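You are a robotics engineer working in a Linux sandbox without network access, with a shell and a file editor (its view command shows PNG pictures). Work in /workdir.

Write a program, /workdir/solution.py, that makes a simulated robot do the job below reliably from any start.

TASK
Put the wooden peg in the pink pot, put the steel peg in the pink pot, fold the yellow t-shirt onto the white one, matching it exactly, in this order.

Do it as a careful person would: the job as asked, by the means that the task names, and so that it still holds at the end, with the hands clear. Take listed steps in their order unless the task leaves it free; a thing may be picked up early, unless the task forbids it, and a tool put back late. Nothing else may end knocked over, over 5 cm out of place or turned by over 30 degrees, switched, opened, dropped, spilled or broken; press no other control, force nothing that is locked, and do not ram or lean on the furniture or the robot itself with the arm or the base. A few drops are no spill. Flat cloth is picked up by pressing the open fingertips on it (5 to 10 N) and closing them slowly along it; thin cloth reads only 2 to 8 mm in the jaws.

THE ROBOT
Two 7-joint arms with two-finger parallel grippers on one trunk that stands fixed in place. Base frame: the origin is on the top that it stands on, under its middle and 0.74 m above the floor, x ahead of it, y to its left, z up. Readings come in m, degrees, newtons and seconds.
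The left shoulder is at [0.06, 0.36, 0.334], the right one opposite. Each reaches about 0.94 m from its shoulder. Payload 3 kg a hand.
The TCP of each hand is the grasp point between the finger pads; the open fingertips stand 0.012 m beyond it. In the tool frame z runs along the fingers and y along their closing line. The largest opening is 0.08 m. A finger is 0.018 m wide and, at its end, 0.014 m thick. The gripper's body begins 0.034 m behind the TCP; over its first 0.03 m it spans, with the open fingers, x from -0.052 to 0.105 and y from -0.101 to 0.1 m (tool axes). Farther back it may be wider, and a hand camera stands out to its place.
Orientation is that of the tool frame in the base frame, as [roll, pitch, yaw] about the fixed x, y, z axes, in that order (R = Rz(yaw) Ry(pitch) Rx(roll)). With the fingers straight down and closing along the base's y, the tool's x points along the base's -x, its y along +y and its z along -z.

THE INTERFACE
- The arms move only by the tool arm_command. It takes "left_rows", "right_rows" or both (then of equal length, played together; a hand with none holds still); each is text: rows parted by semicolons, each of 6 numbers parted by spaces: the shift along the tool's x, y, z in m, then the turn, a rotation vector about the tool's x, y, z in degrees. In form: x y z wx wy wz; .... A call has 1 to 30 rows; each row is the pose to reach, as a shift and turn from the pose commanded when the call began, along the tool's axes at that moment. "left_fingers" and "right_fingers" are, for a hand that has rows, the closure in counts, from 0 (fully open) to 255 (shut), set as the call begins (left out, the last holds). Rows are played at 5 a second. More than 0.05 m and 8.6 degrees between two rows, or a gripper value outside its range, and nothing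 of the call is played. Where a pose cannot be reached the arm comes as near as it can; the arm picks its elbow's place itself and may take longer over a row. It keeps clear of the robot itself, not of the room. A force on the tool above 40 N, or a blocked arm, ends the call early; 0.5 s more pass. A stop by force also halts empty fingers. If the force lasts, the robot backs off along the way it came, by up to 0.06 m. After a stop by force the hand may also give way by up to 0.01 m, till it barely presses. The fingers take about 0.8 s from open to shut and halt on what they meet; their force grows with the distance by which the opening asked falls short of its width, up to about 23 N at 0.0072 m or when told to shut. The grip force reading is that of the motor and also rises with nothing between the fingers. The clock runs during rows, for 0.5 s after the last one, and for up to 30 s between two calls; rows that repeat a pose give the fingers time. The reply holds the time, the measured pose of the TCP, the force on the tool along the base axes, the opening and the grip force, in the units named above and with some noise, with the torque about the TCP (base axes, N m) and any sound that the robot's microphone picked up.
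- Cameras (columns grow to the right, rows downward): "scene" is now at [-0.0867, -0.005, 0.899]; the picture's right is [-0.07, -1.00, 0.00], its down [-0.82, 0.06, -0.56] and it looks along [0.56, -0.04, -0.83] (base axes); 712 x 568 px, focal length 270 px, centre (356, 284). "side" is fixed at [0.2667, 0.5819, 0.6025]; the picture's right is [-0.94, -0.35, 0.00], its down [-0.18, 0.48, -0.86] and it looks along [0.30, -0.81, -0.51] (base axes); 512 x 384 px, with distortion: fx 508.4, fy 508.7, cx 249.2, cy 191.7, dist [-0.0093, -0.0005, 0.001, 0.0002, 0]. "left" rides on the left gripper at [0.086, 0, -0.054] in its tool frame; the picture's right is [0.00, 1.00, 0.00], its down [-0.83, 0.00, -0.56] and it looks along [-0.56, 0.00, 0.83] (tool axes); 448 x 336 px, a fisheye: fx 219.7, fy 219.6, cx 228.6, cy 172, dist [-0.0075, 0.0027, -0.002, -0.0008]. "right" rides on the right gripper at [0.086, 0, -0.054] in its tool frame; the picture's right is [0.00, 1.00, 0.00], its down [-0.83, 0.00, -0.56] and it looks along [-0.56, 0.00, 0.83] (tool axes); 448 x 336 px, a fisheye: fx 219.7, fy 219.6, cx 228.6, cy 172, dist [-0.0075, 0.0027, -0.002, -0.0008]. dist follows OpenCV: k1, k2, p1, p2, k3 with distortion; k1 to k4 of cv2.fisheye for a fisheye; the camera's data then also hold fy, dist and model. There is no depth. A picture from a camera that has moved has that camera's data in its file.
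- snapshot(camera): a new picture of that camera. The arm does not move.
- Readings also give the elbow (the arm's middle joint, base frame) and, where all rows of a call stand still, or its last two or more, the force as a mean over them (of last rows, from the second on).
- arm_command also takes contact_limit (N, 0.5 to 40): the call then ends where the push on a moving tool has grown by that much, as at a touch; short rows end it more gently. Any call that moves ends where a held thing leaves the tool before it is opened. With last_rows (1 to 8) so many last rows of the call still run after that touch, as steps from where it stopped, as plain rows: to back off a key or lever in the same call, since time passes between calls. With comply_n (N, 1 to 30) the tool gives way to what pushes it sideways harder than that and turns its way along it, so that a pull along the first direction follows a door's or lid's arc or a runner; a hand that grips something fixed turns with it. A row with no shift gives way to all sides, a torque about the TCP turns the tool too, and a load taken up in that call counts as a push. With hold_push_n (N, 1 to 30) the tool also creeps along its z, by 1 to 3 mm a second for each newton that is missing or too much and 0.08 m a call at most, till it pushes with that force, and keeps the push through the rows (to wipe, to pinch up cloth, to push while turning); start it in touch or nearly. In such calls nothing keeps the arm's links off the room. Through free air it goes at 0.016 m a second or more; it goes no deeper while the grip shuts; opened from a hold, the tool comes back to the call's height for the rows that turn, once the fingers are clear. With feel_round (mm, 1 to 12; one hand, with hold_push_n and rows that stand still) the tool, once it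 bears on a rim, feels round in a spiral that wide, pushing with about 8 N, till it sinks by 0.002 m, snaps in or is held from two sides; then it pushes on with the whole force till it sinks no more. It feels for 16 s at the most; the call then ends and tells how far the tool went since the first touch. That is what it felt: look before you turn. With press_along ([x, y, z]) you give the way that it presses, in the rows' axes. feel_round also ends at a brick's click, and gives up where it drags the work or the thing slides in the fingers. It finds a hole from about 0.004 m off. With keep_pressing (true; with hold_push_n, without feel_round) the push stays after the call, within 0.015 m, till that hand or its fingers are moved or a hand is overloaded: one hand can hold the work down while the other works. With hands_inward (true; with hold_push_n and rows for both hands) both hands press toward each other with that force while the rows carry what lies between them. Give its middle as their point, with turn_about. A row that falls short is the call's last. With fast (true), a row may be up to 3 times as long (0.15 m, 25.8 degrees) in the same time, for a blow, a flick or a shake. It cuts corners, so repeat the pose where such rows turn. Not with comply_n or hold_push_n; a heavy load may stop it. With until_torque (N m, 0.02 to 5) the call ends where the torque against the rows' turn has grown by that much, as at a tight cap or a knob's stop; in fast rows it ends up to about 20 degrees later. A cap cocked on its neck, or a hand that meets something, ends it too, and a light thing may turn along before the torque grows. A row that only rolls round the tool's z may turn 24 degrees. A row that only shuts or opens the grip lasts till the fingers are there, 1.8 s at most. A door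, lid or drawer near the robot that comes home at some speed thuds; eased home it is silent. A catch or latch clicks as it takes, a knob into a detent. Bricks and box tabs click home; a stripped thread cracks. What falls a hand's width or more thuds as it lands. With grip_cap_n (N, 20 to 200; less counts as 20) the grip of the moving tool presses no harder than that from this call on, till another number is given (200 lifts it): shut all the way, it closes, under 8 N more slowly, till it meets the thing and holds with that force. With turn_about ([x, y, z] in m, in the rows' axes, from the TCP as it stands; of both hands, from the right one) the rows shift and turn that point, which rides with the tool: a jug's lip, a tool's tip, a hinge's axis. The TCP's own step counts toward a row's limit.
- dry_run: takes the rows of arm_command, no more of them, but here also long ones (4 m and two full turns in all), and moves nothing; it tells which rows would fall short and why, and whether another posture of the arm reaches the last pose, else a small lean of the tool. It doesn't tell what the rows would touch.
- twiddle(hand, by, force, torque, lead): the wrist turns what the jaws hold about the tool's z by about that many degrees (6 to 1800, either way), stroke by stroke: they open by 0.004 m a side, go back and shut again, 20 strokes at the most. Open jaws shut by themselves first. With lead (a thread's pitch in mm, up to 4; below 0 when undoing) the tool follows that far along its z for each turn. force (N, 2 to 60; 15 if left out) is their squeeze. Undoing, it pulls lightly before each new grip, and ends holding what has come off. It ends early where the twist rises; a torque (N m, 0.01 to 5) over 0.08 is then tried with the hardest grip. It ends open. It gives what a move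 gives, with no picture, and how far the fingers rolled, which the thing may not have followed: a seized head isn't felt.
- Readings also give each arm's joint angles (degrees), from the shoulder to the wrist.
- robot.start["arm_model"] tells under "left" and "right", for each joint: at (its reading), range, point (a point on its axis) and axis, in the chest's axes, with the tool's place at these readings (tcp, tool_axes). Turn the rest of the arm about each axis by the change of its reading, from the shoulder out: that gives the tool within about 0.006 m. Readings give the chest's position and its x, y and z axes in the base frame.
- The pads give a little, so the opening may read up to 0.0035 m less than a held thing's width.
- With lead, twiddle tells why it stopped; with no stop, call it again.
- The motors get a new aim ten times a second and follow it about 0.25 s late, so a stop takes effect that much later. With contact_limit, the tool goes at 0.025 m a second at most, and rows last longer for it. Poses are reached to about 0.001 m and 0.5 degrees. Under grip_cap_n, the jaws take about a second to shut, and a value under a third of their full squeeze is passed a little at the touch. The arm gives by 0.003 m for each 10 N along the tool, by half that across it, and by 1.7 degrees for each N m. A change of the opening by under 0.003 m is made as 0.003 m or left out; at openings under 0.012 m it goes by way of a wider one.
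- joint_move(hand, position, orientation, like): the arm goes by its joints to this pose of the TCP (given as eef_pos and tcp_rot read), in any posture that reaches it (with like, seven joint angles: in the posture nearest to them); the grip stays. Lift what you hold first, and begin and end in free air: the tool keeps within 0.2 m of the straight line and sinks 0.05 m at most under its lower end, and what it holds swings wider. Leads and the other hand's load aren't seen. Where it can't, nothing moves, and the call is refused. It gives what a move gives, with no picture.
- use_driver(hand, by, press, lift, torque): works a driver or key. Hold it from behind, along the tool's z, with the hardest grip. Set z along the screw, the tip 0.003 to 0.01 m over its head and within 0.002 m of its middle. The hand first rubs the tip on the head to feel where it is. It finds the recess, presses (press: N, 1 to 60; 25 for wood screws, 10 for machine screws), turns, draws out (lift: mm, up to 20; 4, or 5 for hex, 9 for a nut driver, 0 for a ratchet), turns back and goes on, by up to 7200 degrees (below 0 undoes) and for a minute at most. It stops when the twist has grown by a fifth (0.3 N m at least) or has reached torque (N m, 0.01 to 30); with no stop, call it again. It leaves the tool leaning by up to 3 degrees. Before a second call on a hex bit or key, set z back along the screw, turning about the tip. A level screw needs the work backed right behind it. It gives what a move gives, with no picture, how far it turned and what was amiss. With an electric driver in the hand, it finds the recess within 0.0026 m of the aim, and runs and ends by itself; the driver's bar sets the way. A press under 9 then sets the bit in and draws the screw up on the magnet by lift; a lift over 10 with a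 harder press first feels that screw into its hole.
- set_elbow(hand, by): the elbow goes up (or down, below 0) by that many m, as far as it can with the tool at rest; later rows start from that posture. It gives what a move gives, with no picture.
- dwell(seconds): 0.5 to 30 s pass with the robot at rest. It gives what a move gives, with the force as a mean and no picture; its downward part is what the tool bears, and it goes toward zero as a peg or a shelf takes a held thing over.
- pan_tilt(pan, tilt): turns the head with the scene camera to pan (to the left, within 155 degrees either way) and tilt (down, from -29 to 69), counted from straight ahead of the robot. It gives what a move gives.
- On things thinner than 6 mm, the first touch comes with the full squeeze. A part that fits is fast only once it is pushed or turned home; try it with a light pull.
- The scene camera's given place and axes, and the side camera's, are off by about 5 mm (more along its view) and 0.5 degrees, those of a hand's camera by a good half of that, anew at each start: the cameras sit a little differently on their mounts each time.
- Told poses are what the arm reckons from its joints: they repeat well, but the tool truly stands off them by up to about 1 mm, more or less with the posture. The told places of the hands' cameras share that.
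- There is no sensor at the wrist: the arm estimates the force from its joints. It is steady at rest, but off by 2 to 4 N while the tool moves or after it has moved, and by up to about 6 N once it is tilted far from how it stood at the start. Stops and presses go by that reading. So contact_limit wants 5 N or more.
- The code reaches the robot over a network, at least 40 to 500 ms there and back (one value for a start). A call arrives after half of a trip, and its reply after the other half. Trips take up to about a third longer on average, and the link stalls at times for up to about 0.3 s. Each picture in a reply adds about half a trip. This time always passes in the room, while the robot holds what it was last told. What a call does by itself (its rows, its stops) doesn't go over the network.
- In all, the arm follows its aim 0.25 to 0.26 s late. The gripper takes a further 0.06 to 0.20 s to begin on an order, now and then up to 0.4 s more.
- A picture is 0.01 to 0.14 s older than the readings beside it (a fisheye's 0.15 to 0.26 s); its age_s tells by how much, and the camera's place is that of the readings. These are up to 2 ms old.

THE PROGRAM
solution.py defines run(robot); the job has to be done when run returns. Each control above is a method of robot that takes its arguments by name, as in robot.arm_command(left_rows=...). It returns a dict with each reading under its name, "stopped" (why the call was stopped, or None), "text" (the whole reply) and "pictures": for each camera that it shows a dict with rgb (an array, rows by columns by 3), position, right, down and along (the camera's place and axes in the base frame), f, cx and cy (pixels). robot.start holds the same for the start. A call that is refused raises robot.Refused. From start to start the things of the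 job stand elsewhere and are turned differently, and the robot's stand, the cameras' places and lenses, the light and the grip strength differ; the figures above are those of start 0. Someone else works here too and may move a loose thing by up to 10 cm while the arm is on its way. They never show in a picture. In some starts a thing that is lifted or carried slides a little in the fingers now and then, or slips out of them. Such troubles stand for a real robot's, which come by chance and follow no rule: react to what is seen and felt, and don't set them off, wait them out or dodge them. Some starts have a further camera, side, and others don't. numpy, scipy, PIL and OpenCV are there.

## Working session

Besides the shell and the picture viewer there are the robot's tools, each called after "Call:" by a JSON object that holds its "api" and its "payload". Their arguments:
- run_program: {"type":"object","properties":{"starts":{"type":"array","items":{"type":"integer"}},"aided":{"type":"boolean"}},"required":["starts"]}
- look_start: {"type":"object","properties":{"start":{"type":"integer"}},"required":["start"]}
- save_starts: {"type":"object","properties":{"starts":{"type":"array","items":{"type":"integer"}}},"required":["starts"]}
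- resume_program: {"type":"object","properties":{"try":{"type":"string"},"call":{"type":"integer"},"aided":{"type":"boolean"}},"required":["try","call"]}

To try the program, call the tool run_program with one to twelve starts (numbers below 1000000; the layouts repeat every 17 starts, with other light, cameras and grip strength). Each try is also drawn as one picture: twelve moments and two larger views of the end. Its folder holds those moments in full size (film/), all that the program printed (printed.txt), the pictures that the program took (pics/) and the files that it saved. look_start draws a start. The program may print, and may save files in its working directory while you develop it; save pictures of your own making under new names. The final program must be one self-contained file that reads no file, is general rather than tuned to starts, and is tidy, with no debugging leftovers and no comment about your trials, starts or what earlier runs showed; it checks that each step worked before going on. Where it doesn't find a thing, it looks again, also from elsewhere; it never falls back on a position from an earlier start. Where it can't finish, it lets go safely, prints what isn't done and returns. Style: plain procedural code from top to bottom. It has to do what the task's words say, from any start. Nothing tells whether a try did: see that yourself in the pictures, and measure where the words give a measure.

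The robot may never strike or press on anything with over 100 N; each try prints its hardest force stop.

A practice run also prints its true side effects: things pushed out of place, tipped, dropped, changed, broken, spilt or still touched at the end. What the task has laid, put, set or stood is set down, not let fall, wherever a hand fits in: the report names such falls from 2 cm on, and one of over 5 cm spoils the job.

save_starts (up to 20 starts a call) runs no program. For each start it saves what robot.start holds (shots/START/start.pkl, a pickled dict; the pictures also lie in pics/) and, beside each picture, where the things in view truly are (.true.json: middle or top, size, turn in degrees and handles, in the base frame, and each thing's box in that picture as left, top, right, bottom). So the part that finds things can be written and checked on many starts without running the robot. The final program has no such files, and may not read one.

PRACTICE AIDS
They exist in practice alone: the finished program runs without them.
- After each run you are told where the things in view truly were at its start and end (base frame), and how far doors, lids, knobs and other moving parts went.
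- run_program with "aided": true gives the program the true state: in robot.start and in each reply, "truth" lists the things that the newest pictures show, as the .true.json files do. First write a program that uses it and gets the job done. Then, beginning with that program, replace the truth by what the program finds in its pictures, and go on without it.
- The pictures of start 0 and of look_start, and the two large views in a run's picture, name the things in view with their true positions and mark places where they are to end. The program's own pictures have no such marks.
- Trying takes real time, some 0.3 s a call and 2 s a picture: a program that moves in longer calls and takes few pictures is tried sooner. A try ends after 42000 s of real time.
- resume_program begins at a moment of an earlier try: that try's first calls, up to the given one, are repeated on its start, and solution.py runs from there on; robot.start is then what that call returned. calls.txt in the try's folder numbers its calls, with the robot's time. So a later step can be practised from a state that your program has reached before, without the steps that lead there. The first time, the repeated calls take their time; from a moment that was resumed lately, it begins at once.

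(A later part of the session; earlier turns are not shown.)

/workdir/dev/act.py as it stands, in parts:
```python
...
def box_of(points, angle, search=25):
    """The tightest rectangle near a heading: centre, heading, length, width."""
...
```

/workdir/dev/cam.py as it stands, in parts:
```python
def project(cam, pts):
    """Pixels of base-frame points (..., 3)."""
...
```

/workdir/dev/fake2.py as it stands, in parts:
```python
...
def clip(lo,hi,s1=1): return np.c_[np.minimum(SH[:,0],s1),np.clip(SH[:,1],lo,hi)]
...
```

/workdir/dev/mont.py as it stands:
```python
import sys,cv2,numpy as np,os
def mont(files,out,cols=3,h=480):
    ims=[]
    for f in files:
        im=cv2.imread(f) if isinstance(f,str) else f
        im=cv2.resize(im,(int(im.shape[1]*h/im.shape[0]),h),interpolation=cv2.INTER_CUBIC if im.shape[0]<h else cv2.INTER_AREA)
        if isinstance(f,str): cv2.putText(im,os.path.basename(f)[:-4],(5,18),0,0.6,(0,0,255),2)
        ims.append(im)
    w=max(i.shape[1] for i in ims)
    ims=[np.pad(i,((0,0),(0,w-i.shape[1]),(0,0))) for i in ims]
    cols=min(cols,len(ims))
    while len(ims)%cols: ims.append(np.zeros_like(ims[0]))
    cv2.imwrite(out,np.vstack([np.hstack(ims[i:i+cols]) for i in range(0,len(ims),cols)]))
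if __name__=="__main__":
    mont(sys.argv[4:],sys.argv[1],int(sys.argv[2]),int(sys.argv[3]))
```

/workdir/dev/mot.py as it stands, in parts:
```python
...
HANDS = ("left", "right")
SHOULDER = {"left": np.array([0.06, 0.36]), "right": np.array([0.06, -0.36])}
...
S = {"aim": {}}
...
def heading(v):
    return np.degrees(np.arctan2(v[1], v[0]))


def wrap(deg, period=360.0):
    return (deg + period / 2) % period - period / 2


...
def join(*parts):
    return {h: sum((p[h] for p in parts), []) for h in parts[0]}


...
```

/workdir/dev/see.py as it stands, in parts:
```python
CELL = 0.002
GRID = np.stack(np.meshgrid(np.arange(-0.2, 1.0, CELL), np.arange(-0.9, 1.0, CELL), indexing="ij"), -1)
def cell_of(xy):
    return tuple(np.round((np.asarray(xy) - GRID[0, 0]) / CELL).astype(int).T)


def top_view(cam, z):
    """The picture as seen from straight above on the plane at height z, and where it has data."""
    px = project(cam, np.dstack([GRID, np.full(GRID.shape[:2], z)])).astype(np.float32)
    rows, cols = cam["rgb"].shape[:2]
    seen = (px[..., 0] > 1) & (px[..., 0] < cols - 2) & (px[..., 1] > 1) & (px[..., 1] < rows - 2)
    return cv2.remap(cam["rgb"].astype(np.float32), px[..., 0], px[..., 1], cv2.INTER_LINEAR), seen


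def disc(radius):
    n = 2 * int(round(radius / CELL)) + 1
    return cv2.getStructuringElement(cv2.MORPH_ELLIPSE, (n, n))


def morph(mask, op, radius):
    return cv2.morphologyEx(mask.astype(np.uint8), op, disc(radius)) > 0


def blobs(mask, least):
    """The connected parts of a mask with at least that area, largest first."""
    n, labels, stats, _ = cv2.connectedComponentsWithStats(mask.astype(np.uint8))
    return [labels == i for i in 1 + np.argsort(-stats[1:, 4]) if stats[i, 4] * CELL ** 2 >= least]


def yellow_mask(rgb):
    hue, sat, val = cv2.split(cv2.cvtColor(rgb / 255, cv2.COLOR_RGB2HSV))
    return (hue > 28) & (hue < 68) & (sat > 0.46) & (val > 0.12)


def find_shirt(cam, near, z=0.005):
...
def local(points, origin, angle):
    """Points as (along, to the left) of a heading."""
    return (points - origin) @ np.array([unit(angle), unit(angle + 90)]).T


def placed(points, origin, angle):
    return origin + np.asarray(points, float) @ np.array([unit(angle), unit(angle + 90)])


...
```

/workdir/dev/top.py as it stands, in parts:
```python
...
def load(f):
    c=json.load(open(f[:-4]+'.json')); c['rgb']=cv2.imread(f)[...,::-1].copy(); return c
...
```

View /workdir/v/m.png

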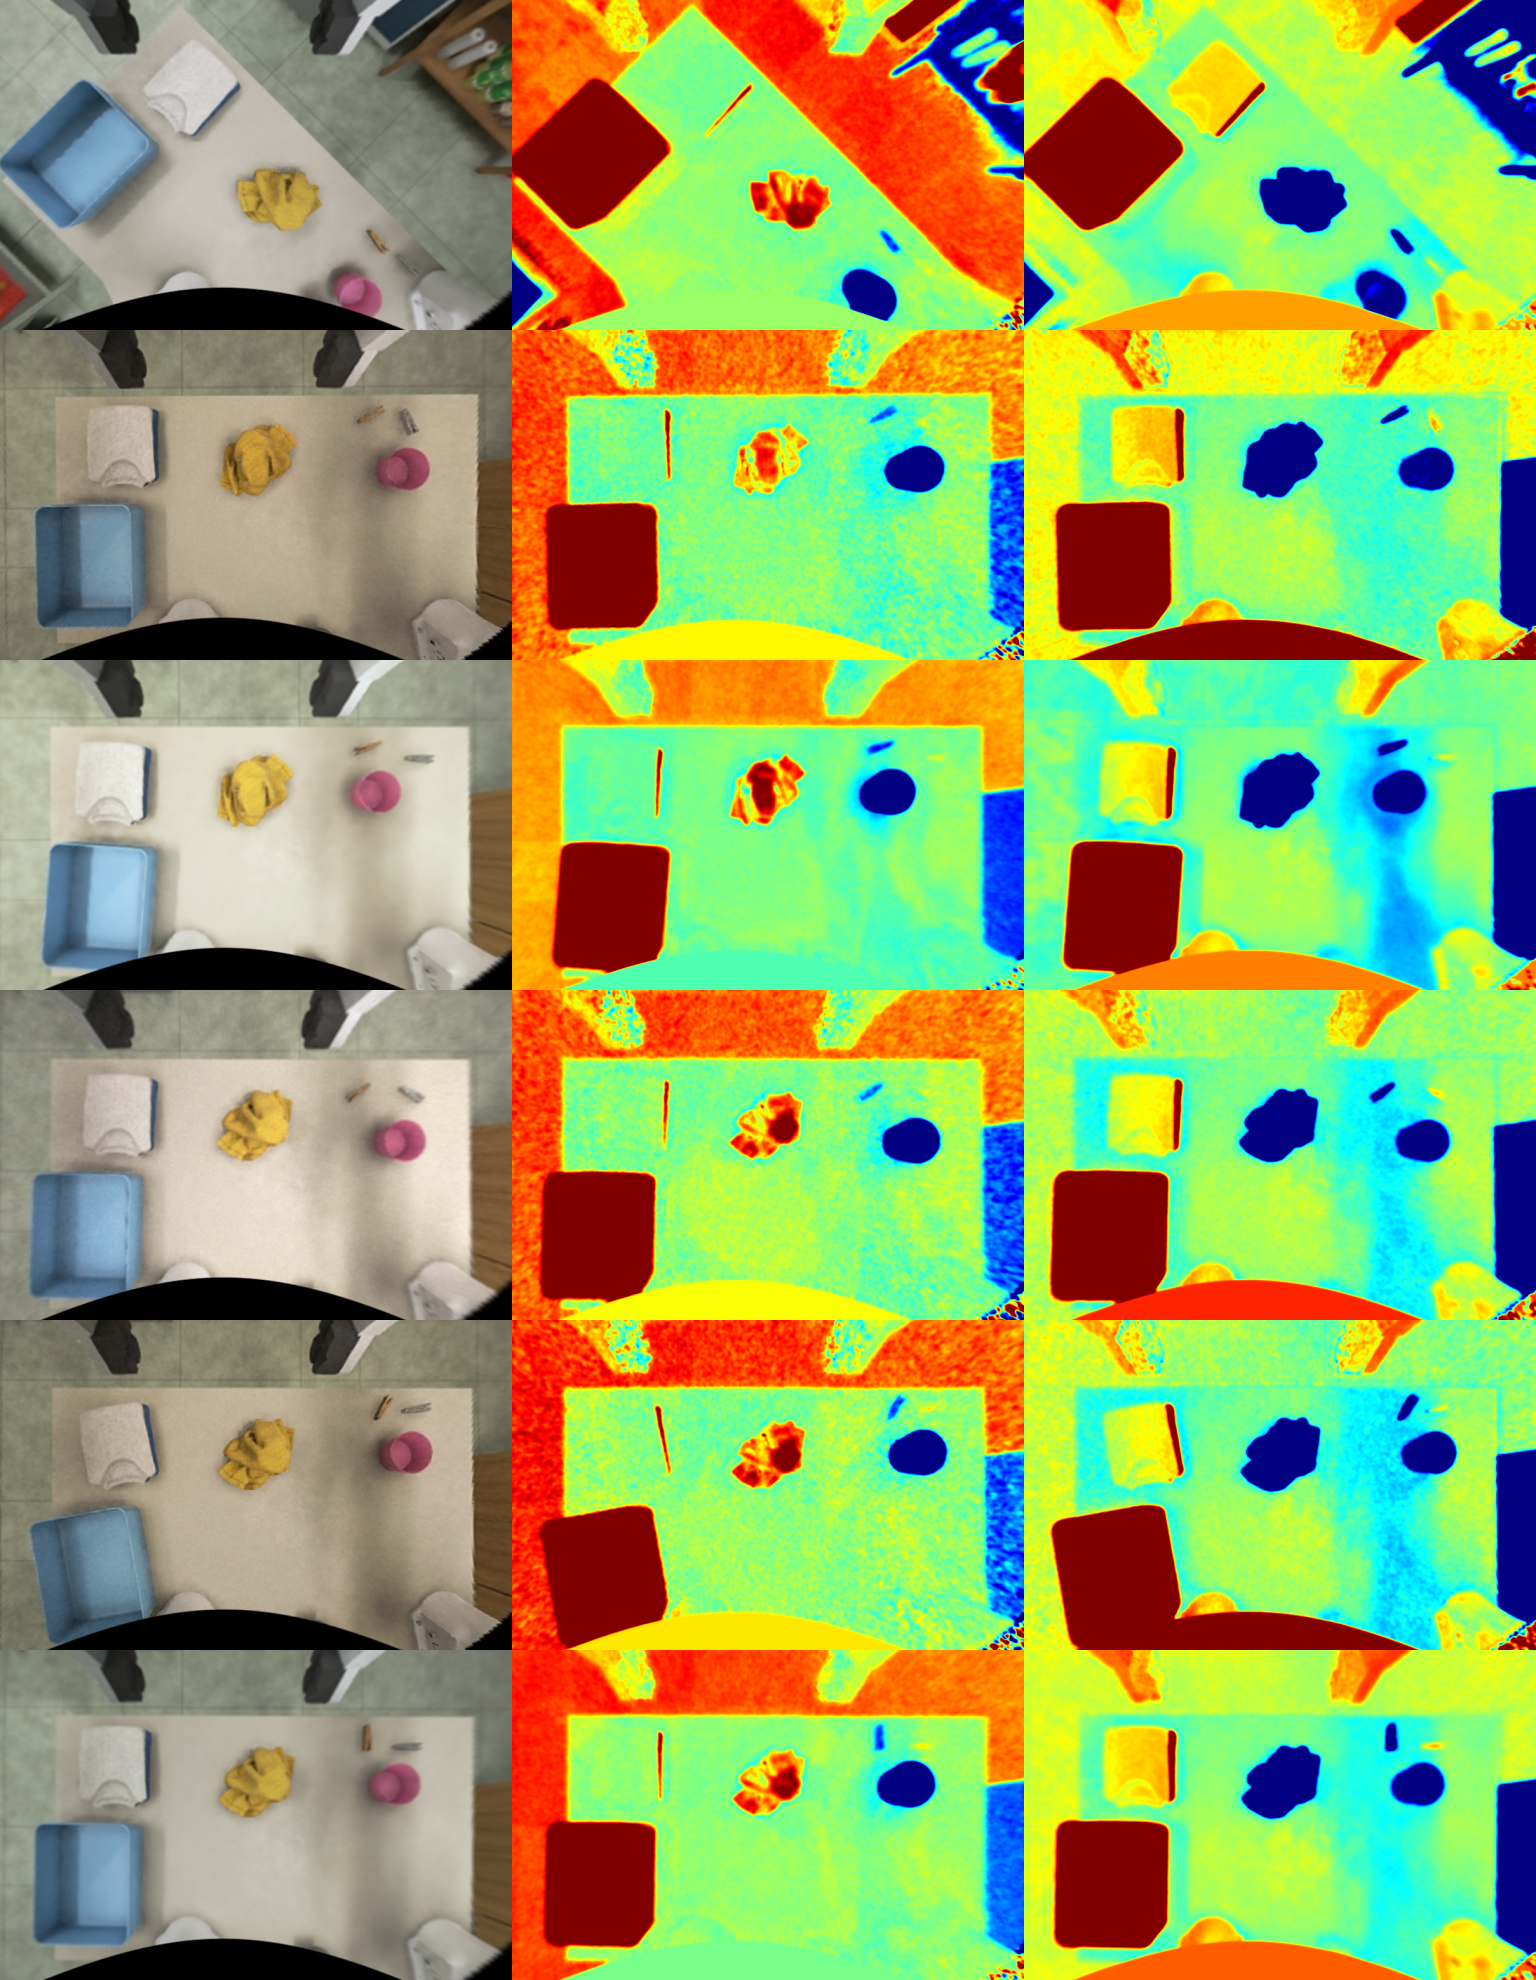

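```bash
cd /workdir && cut -c1-250 runs/010_start102/log.txt; python3 dev/mont.py v/m.png 4 336 $(ls runs/010_start102/pics/0[0-9][0-9]_*.png | tail -12)
```

```text
[survey] t=2.2 real=6 | l 0.481 0.260 0.469 0 -21 -0 F[-1.4, -0.3, -0.8] w0.0800 | r 0.480 -0.260 0.469 -0 -21 -0 F[0.8, -0.1, -0.9] w0.0800
{'name': 'wooden peg', 'centre': [0.642, -0.232, 0.008], 'size': [0.072, 0.019, 0.016], 'yaw': 88.0, 'tilt': 0, 'foot_top_z': [0.0, 0.016]} 
{'name': 'wooden peg', 'centre': [0.642, -0.232, 0.008], 'size': [0.072, 0.019, 0.016], 'yaw': 88.0, 'tilt': 0, 'foot_top_z': [0.0, 0.016]}
[down] t=18.4 real=56 | l 0.495 0.476 0.300 0 0 -0 F[0.4, 0.1, -0.6] w0.0800 | r 0.642 -0.233 0.015 88 -0 0 F[0.3, -0.1, 0.8] w0.0499
[shut] t=20.4 real=63 | l 0.495 0.476 0.300 0 0 -0 F[0.3, 0.1, -0.7] w0.0800 | r 0.642 -0.233 0.015 88 -0 0 F[0.2, 0.0, 1.0] w0.0158
[lifted] t=21.8 real=69 | l 0.495 0.476 0.300 0 0 -0 F[0.4, 0.2, -0.6] w0.0800 | r 0.642 -0.233 0.086 88 -0 0 F[-0.5, -0.4, -1.1] w0.0158
{'name': 'wooden peg', 'centre': [0.642, -0.232, 0.079], 'size': [0.072, 0.019, 0.016], 'yaw': 88.0, 'tilt': 0, 'foot_top_z': [0.071, 0.087]} {'name': 'pink pot', 'centre': [0.456, -0.303, 0.025], 'size': [0.11, 0.11, 0.051], 'yaw': -18.0, 'tilt': 0,
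[over] t=24.4 real=82 | l 0.495 0.476 0.300 0 0 -0 F[0.3, -0.1, -0.7] w0.0800 | r 0.456 -0.304 0.086 88 -0 -0 F[1.1, 0.3, -0.8] w0.0158
{'name': 'wooden peg', 'centre': [0.456, -0.303, 0.079], 'size': [0.072, 0.019, 0.016], 'yaw': 88.0, 'tilt': 0, 'foot_top_z': [0.071, 0.087]} {'name': 'pink pot', 'centre': [0.456, -0.303, 0.025], 'size': [0.11, 0.11, 0.051], 'yaw': -18.0, 'tilt': 0,
[in] t=27.5 real=96 | l 0.495 0.476 0.300 0 0 -0 F[0.3, 0.0, -0.8] w0.0800 | r 0.456 -0.303 0.020 88 -0 0 F[-0.1, 0.0, 1.0] w0.0158
{'name': 'wooden peg', 'centre': [0.456, -0.302, 0.012], 'size': [0.072, 0.019, 0.016], 'yaw': 88.0, 'tilt': 0, 'foot_top_z': [0.004, 0.02]} {'name': 'pink pot', 'centre': [0.456, -0.303, 0.025], 'size': [0.11, 0.11, 0.051], 'yaw': -18.0, 'tilt': 0, 
{'name': 'steel peg', 'centre': [0.62, -0.354, 0.008], 'size': [0.072, 0.019, 0.016], 'yaw': 94.0, 'tilt': 0, 'foot_top_z': [0.0, 0.016]} 
{'name': 'steel peg', 'centre': [0.62, -0.354, 0.008], 'size': [0.072, 0.019, 0.016], 'yaw': 94.0, 'tilt': 0, 'foot_top_z': [0.0, 0.016]}
[down] t=41.8 real=132 | l 0.495 0.476 0.300 0 0 -0 F[0.2, -0.1, -0.8] w0.0800 | r 0.620 -0.354 0.014 -86 -0 -0 F[0.3, -0.2, 0.3] w0.0499
[shut] t=43.8 real=137 | l 0.495 0.476 0.300 0 0 -0 F[0.1, -0.1, -0.8] w0.0800 | r 0.620 -0.354 0.014 -86 -0 -0 F[0.2, -0.2, 0.4] w0.0158
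[lifted] t=45.2 real=141 | l 0.495 0.476 0.300 0 0 -0 F[0.1, 0.0, -0.8] w0.0800 | r 0.620 -0.354 0.085 -86 -0 -0 F[-0.9, -0.5, -0.2] w0.0158
{'name': 'steel peg', 'centre': [0.62, -0.355, 0.079], 'size': [0.072, 0.019, 0.016], 'yaw': 94.0, 'tilt': 0, 'foot_top_z': [0.071, 0.087]} {'name': 'pink pot', 'centre': [0.456, -0.303, 0.025], 'size': [0.11, 0.11, 0.051], 'yaw': -18.0, 'tilt': 0, '
[over] t=48.3 real=151 | l 0.495 0.476 0.300 -0 0 -0 F[0.2, -0.1, -1.0] w0.0800 | r 0.456 -0.303 0.085 -2 -0 -0 F[0.5, -1.1, -0.8] w0.0158
{'name': 'steel peg', 'centre': [0.457, -0.303, 0.079], 'size': [0.072, 0.019, 0.016], 'yaw': 178.0, 'tilt': 0, 'foot_top_z': [0.071, 0.087]} {'name': 'pink pot', 'centre': [0.456, -0.303, 0.025], 'size': [0.11, 0.11, 0.051], 'yaw': -18.0, 'tilt': 0,
   stopped: stopped in row 3 (right hand): the force on the tool changed by as much as was asked; the commanded pose now lies on the row's line, as far along as the tool got
[in] t=51.3 real=164 | l 0.495 0.476 0.300 0 0 -0 F[0.1, 0.0, -1.0] w0.0800 | r 0.457 -0.303 0.034 -2 -0 -0 F[-0.2, -0.7, 2.4] w0.0158
{'name': 'steel peg', 'centre': [0.458, -0.303, 0.028], 'size': [0.072, 0.019, 0.016], 'yaw': 178.0, 'tilt': 0, 'foot_top_z': [0.02, 0.036]} {'name': 'pink pot', 'centre': [0.456, -0.303, 0.025], 'size': [0.11, 0.11, 0.051], 'yaw': -18.0, 'tilt': 0, 
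[end] t=57.0 real=179 | l 0.495 0.476 0.300 -0 0 -0 F[0.0, -0.1, -0.7] w0.0800 | r 0.494 -0.477 0.301 0 -0 0 F[0.0, 0.0, -0.5] w0.0800
```

View /workdir/v/m.png

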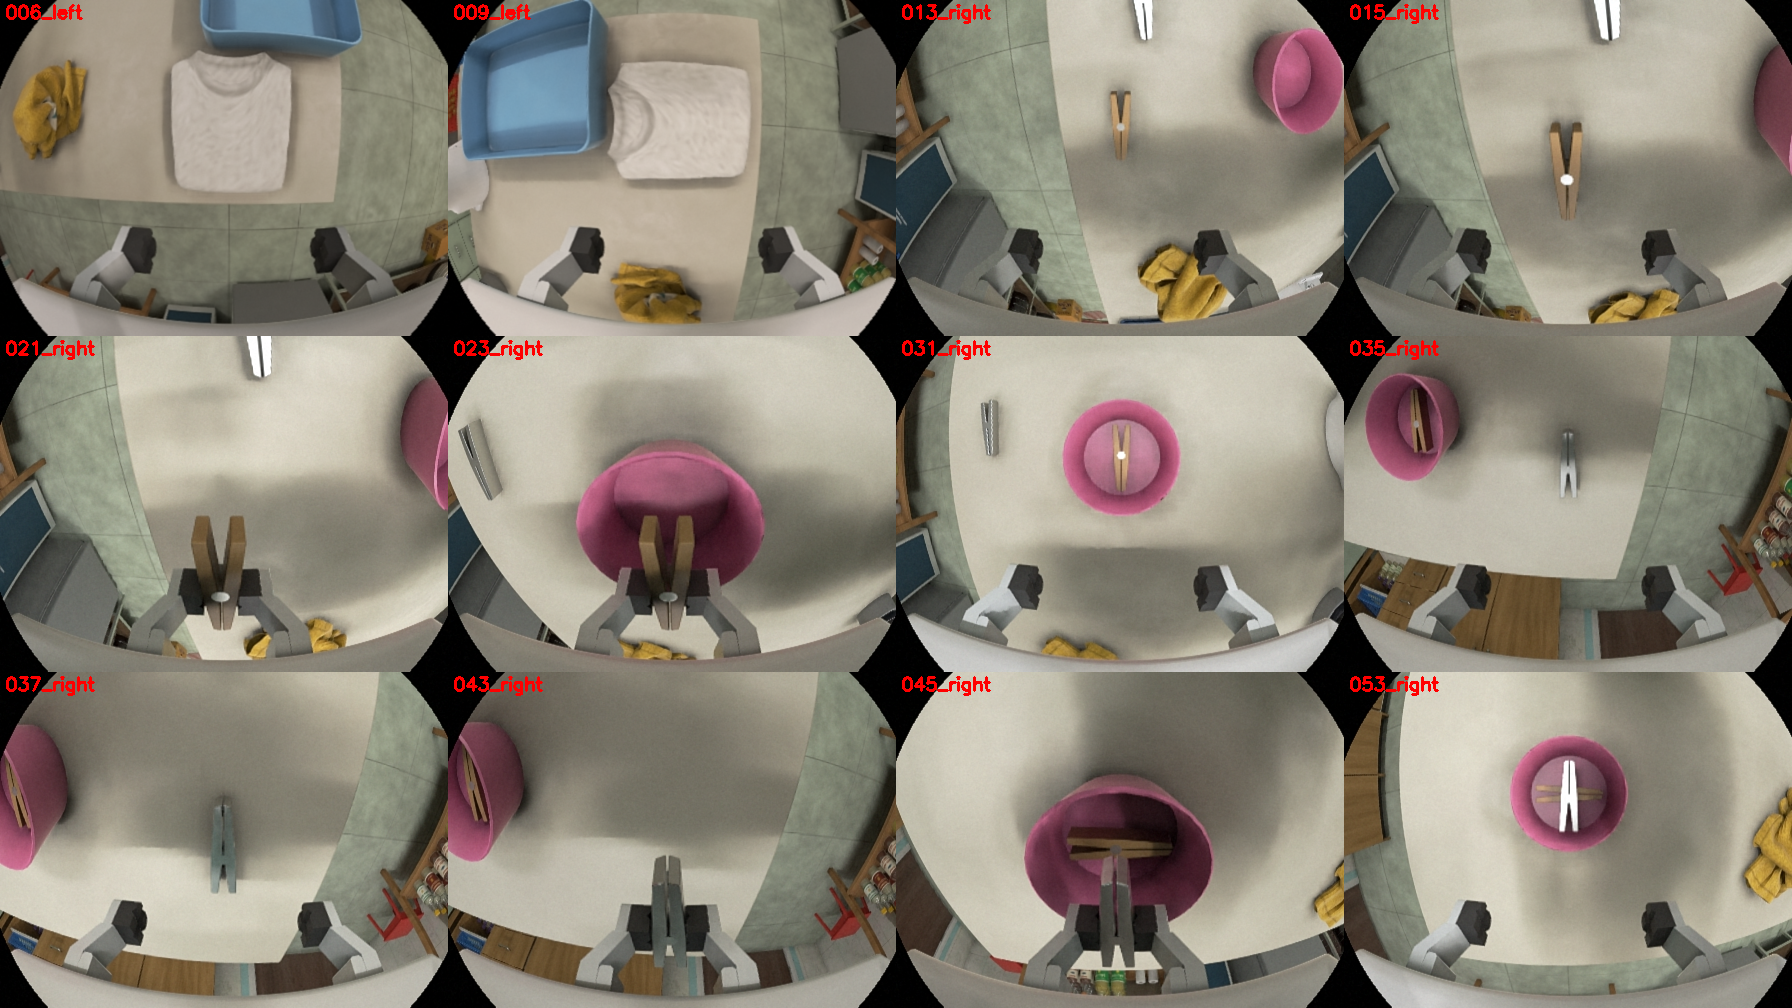

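```bash
cd /workdir && cat > dev/see2.py <<'E'


PILE = np.array([0.229, 0.189])
PILE_TOP = 0.042
POT_RADIUS = 0.055
POT_TOP = 0.051
MAST = np.zeros(2)


def within(centre, radius):
    return np.linalg.norm(GRID - centre, axis=2) < radius


def filled(points):
    """The convex hull of points as a mask."""
    mask = np.zeros(GRID.shape[:2], np.uint8)
    cv2.fillConvexPoly(mask, cv2.convexHull(np.int32(cell_of(points)[::-1]).T.copy()), 1)
    return mask > 0


def unhidden(cam, z):
    """Where a hand's camera sees the plane past its own fingers and inside its lens."""
    px = project(cam, np.dstack([GRID, np.full(GRID.shape[:2], z)]))
    u, v = np.abs(px[..., 0] - cam["cx"]) / cam["f"], (px[..., 1] - cam["cy"]) / cam["f"]
    return (np.hypot(u, v) < 0.98) & (v < np.where(u < 0.2, 0.5, 0.23))


def tints(view, blur=1.0):
    """Lightness, greenness and blueness as logarithms, so that light and colour cast only add a constant."""
    r, g, b = cv2.split(np.log(cv2.GaussianBlur(view, (0, 0), blur) + 4))
    return (r + g + b) / 3, g - 0.75 * r - 0.25 * b, b - r


def hued(view, low, high, least):
    hue, sat, val = cv2.split(cv2.cvtColor(view / 255, cv2.COLOR_RGB2HSV))
    return ((hue - low) % 360 < (high - low) % 360) & (sat > least) & (val > 0.1)


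def find_table(cams, shirt):
    """The surface that has the colour found around the shirt."""
    ring = morph(shirt["mask"], cv2.MORPH_DILATE, 0.07) & ~morph(shirt["mask"], cv2.MORPH_DILATE, 0.03)
    top = ring.copy()
    for cam in cams:
        view, seen = top_view(cam, 0.0)
        seen &= unhidden(cam, 0.0)
        if (ring & seen).sum() > 500:
            light, green, blue = (t - np.median(t[ring & seen]) for t in tints(view, 2.5))
            top |= seen & (np.abs(green) < 0.028) & (np.abs(blue) < 0.16) & (light > -0.7)
    return filled(GRID[blobs(morph(top, cv2.MORPH_OPEN, 0.024), 0)[0]])


def find_tub(cam):
    """Large blue things that stand on the table."""
    view, seen = top_view(cam, 0.07)
    parts = blobs(morph(hued(view, 180, 240, 0.16) & seen & unhidden(cam, 0.07), cv2.MORPH_OPEN, 0.02), 0.01)
    return [GRID[p] for p in parts if (p & S["table"]).sum() > 0.5 * p.sum()]


def find_pot(cam):
    view, seen = top_view(cam, POT_TOP)
    for part in blobs(morph(hued(view, 305, 355, 0.22) & seen & morph(S["table"], cv2.MORPH_DILATE, 0.02), cv2.MORPH_OPEN, 0.004), 0.003):
        centre, radius = cv2.minEnclosingCircle(GRID[part].astype(np.float32))
        away = np.array(centre) - cam["position"][:2]
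        if 0.8 < radius / POT_RADIUS < 1.5:
            return np.array(centre) + away / np.linalg.norm(away) * max(0, radius - POT_RADIUS)


def find_pegs(cam):
    """Small, slim things on the bare table: {"wooden" or "steel": (middle, heading)}."""
    view, seen = top_view(cam, 0.009)
    light, green, blue = tints(view)
    coloured = blobs(morph(hued(view, 305, 355, 0.22) | hued(view, 180, 240, 0.16) | yellow_mask(view), cv2.MORPH_CLOSE, 0.004), 0.0025)
    bare = morph(S["table"] & seen & unhidden(cam, 0.009) & ~np.any([S["robot_feet"], *coloured], axis=0), cv2.MORPH_ERODE, 0.006)
    ridge = lambda t, op: cv2.morphologyEx(t, op, disc(0.016))
    stands_out = sum(np.maximum(ridge(t, cv2.MORPH_TOPHAT), ridge(t, cv2.MORPH_BLACKHAT)) * k for t, k in ((light, 1.0), (blue, 1.2)))
    level = np.median(stands_out[bare]) if bare.any() else 0
    found = {}
    for part in blobs(morph((stands_out > 1.5 * level + 0.09) & bare, cv2.MORPH_CLOSE, 0.004), 0.0004):
        points = GRID[part]
        angle = heading(np.linalg.eigh(np.cov(points.T))[1][:, 1])
        low, high = np.percentile(local(points, np.zeros(2), angle), [1, 99], axis=0)
        length, width = high - low
        around = morph(part, cv2.MORPH_DILATE, 0.012) & ~part & bare
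        if 0.052 < length < 0.095 and width < 0.038 and around.any():
            kind = "wooden" if blue[part].mean() - np.median(blue[around]) < -0.1 else "steel"
            strength = stands_out[part].mean() - 8 * abs(length - 0.074)
            if kind not in found or strength > found[kind][2]:
                found[kind] = (placed((low + high) / 2, np.zeros(2), angle), angle, strength)
    return {kind: peg[:2] for kind, peg in found.items()}


def find_pile(cam):
    """The white shirt, which is a little bluer than the table: middle, heading away from the collar, length, width."""
    view, seen = top_view(cam, PILE_TOP - 0.008)
    light, green, blue = tints(view, 1.5)
    coloured = morph(hued(view, 180, 240, 0.16) | hued(view, 305, 355, 0.22) | yellow_mask(view), cv2.MORPH_DILATE, 0.002)
    plain = S["table"] & seen & unhidden(cam, PILE_TOP) & ~coloured & ~S["robot_feet"]
    if plain.sum() < 10000:
        return None
    mean = lambda t, w, r: cv2.blur(t * w, (int(2 * r / CELL),) * 2) / (cv2.blur(w, (int(2 * r / CELL),) * 2) + 0.05)
    blue = np.clip(blue - np.percentile(blue[plain], 35), -0.03, 0.12) * plain
    weight = plain.astype(np.float32)
    contrast = 1.5 * cv2.blur(blue, (80, 80)) - mean(blue, weight, 0.17)
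    middle = GRID[np.unravel_index(np.argmax(np.where(S["table"], contrast, -1)), plain.shape)]
    inner, outer = within(middle, 0.07) & plain, within(middle, 0.2) & ~within(middle, 0.14) & plain
    if not inner.any() or not outer.any() or np.median(blue[inner]) - np.median(blue[outer]) < 0.025:
        return None
    white = morph(plain & within(middle, 0.19) & (blue > (np.median(blue[inner]) + np.median(blue[outer])) / 2), cv2.MORPH_OPEN, 0.008)
    parts = blobs(white, 0.025)
    if not parts:
        return None
    middle, angle, length, width = box_of(GRID[filled(GRID[parts[0]])], 0, 45)
    if length < width:
        angle, length, width = angle + 90, width, length
    st = local(GRID, middle, angle)
    rough = np.hypot(*np.gradient(light))
    ends = [rough[(np.abs(st[..., 0] - end * 0.065) < 0.03) & (np.abs(st[..., 1]) < 0.05)].mean() for end in (-1, 1)]
    if np.abs([length, width] - PILE).max() < 0.03:
        return {"middle": middle, "angle": wrap(angle + 180 * (ends[1] > ends[0])), "size": np.array([length, width]), "ends": ends}
E
cat > dev/t7.py <<'E'
import sys,pickle,glob,json; sys.path[:0]=['/workdir','/workdir/dev']
from solution import *
from mont import mont
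ims=[]
S["robot_feet"]=np.any([within(SHOULDER[h],0.1) for h in HANDS]+[within(MAST,0.06)],axis=0)
for r in sys.argv[1:]:
    D=[pickle.load(open(f,'rb')) for f in sorted(glob.glob(f'{r}/shot*.pkl'))]
    T={}
    for d in D[::-1]: T.update({t['name']:t for t in d['truth']})
    t0=time.time()
    sh=find_shirt(D[0]['cam'],np.array([0.45,0.15]))
    S['table']=find_table([D[0]['cam'],D[1]['cam']],sh)
    tub=find_tub(D[0]['cam'])
    v=top_view(D[0]['cam'],0)[0][...,::-1].astype(np.uint8).copy()
    cv2.drawContours(v,cv2.findContours(S['table'].astype(np.uint8),0,1)[0],-1,(0,0,255),2)
    for t in tub: cv2.drawContours(v,cv2.findContours(filled(t).astype(np.uint8),0,1)[0],-1,(0,255,0),2)
    print(r,'%.1fs'%(time.time()-t0))
    for d in D:
        if d['tag']=='survey_scene': continue
        T.update({t['name']:t for t in d['truth']})
        out=[]
        if d['tag'] in('survey_left','pile','pile90'):
            p=find_pile(d['cam']); w=T.get('folded white t-shirt')
            if p is None: out.append('NO PILE')
            else:
                out.append('pile %s %.0f %s %s'%((p['middle']-(w['centre'][:2] if w else 0)).round(3),p['angle']-(w['yaw']-90 if w else 0),p['size'].round(3),np.round(p['ends'],4)))
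                if d['tag']=='survey_left': cv2.polylines(v,[np.int32(cell_of(placed(np.array([[1,1],[1,-1],[-1,-1],[-1,1]])*p['size']/2,p['middle'],p['angle']))[::-1]).T.copy()],True,(255,0,0),2)
        if not d['tag'].startswith('pile'):
            p=find_pot(d['cam']); out.append('pot %s'%(None if p is None else (p-T['pink pot']['centre'][:2]).round(3)))
            if not d['tag'].endswith(('held','over')):
              for k,(m,a) in find_pegs(d['cam']).items():
                t=T[k+' peg']; out.append('%s %s %.0f'%(k,(m-t['centre'][:2]).round(3),wrap(a-t['yaw'],180)))
        print('   ',d['tag'],' | '.join(out))
    ims.append(np.ascontiguousarray(v[::-1,::-1][50:560,50:780]))
mont(ims,'v/m.png',4,340)
E
bash dev/mk.sh dev/mot.py dev/cam.py dev/see.py dev/see2.py dev/act.py dev/e8.py; python3 dev/t7.py runs/010_start1*
```

```text
runs/010_start100 0.4s
    survey_left pile [0.634 0.352] -43 [0.216 0.175] [0.0119 0.003 ] | pot [-0.001  0.001] | steel [0.001 0.008] 2
    survey_right pot [ 0.025 -0.005] | wooden [ 0.007 -0.01 ] -2
runs/010_start101 0.4s
    survey_left pile [0.557 0.535] 1 [0.214 0.175] [0.0191 0.0058] | pot [ 0.006 -0.007] | steel [ 0.002 -0.008] 5 | wooden [ 0.005 -0.01 ] 0
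    survey_right pot [-0.    -0.004] | wooden [-0.    -0.004] -0 | steel [-0.168  0.737] 82
runs/010_start102 0.4s
    survey_left pile [-0.01   0.002] 0 [0.217 0.178] [0.0174 0.0039] | pot [-0.011  0.011] | wooden [-0.013  0.008] 2 | steel [-0.014  0.01 ] 2
    survey_right pot [-0.003 -0.006] | steel [-0.008 -0.005] -2 | wooden [-0.005 -0.007] 1
    pile pile [-0.003  0.002] 1 [0.212 0.175] [0.0175 0.0042]
    pile90 pile [ 0. -0.] 0 [0.216 0.175] [0.0201 0.0051]
    wood_high pot [0.006 0.002] | wooden [ 0.004 -0.004] 3 | steel [-0.129  0.097] 46
    wood_low pot None | wooden [ 0.005 -0.003] 1
    wood_held pot None
    wood_over pot [ 0.004 -0.004]
    wood_in pot [ 0.004 -0.002] | steel [ 0.002 -0.003] 2
    stee_high pot [-0.002 -0.001] | steel [-0.004 -0.   ] -3
    stee_low pot [ 0.027 -0.014] | steel [-0.003 -0.003] 2
    stee_held pot [ 0.018 -0.013]
    stee_over pot [-0.004 -0.004]
    stee_in pot [-0.001 -0.005]
runs/010_start103 0.4s
    survey_left pile [0.543 0.563] -4 [0.207 0.176] [0.0138 0.0033] | pot [0.001 0.007] | wooden [0.001 0.005] 0 | steel [0.    0.007] 5
    survey_right pot [-0.007 -0.002] | wooden [-0.008 -0.003] -0 | steel [-0.011 -0.002] 3
runs/010_start104 0.4s
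    survey_left pile [0.544 0.59 ] 1 [0.208 0.175] [0.0186 0.0054] | pot [0.    0.003] | wooden [0.    0.002] -2 | steel [0.    0.001] 4
    survey_right pot [ 0.001 -0.002] | steel [-0.004 -0.   ] -1 | wooden [-0.001 -0.003] 1
runs/010_start105 0.4s
    survey_left pile [0.536 0.542] -2 [0.211 0.176] [0.0161 0.0044] | pot [-0.007  0.008] | wooden [-0.008  0.007] -1 | steel [-0.011  0.011] 6
    survey_right pot [-0.     0.003] | wooden [-0.001  0.004] 1 | steel [-0.005  0.001] 7
runs/010_start106 0.4s
    survey_left pile [0.534 0.547] 9 [0.211 0.177] [0.019  0.0062] | pot [0.002 0.004] | wooden [ 0.006 -0.002] 5 | steel [-0.004  0.   ] 2
    survey_right pot [-0.  0.] | wooden [ 0.01  -0.005] 7 | steel [-0.192  0.775] 10
runs/010_start107 0.4s
    survey_left pile [0.545 0.532] 5 [0.211 0.173] [0.0199 0.0056] | pot [-0.005 -0.001] | wooden [-0.007 -0.002] 1 | steel [-0.007 -0.002] 4
    survey_right pot [-0.006 -0.001] | wooden [-0.006 -0.001] 0 | steel [-0.157  0.758] 6
runs/010_start108 0.4s
    survey_left pile [0.549 0.546] 4 [0.219 0.179] [0.018  0.0052] | pot [-0.001  0.005] | wooden [-0.002  0.001] 3 | steel [-0.003  0.004] 3
    survey_right pot [-0.007  0.004] | wooden [-0.007  0.004] -2 | steel [-0.01   0.008] 2
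runs/010_start109 0.4s
    survey_left pile [0.558 0.556] 1 [0.21  0.173] [0.0161 0.0043] | pot [0.001 0.001] | wooden [ 0.001 -0.001] -3 | steel [-0.001 -0.002] 4
    survey_right pot [-0.004 -0.003] | wooden [-0.002 -0.002] 1 | steel [-0.005 -0.003] -1
runs/010_start110 0.4s
    survey_left pile [0.552 0.517] 6 [0.213 0.174] [0.0171 0.0046] | pot [ 0.001 -0.004] | wooden [ 0.001 -0.004] -3 | steel [-0.002 -0.005] 3
    survey_right pot [0.005 0.002] | wooden [0.005 0.   ] 0 | steel [-0.182  0.756] 14
runs/010_start111 0.4s
    survey_left pile [0.547 0.59 ] 3 [0.208 0.177] [0.0144 0.0036] | pot [-0.001 -0.   ] | wooden [ 0.01  -0.001] -4 | steel [0.    0.005] -8
    survey_right pot [ 0.003 -0.003] | wooden [ 0.013 -0.004] 2 | steel [ 0. -0.] 3
```

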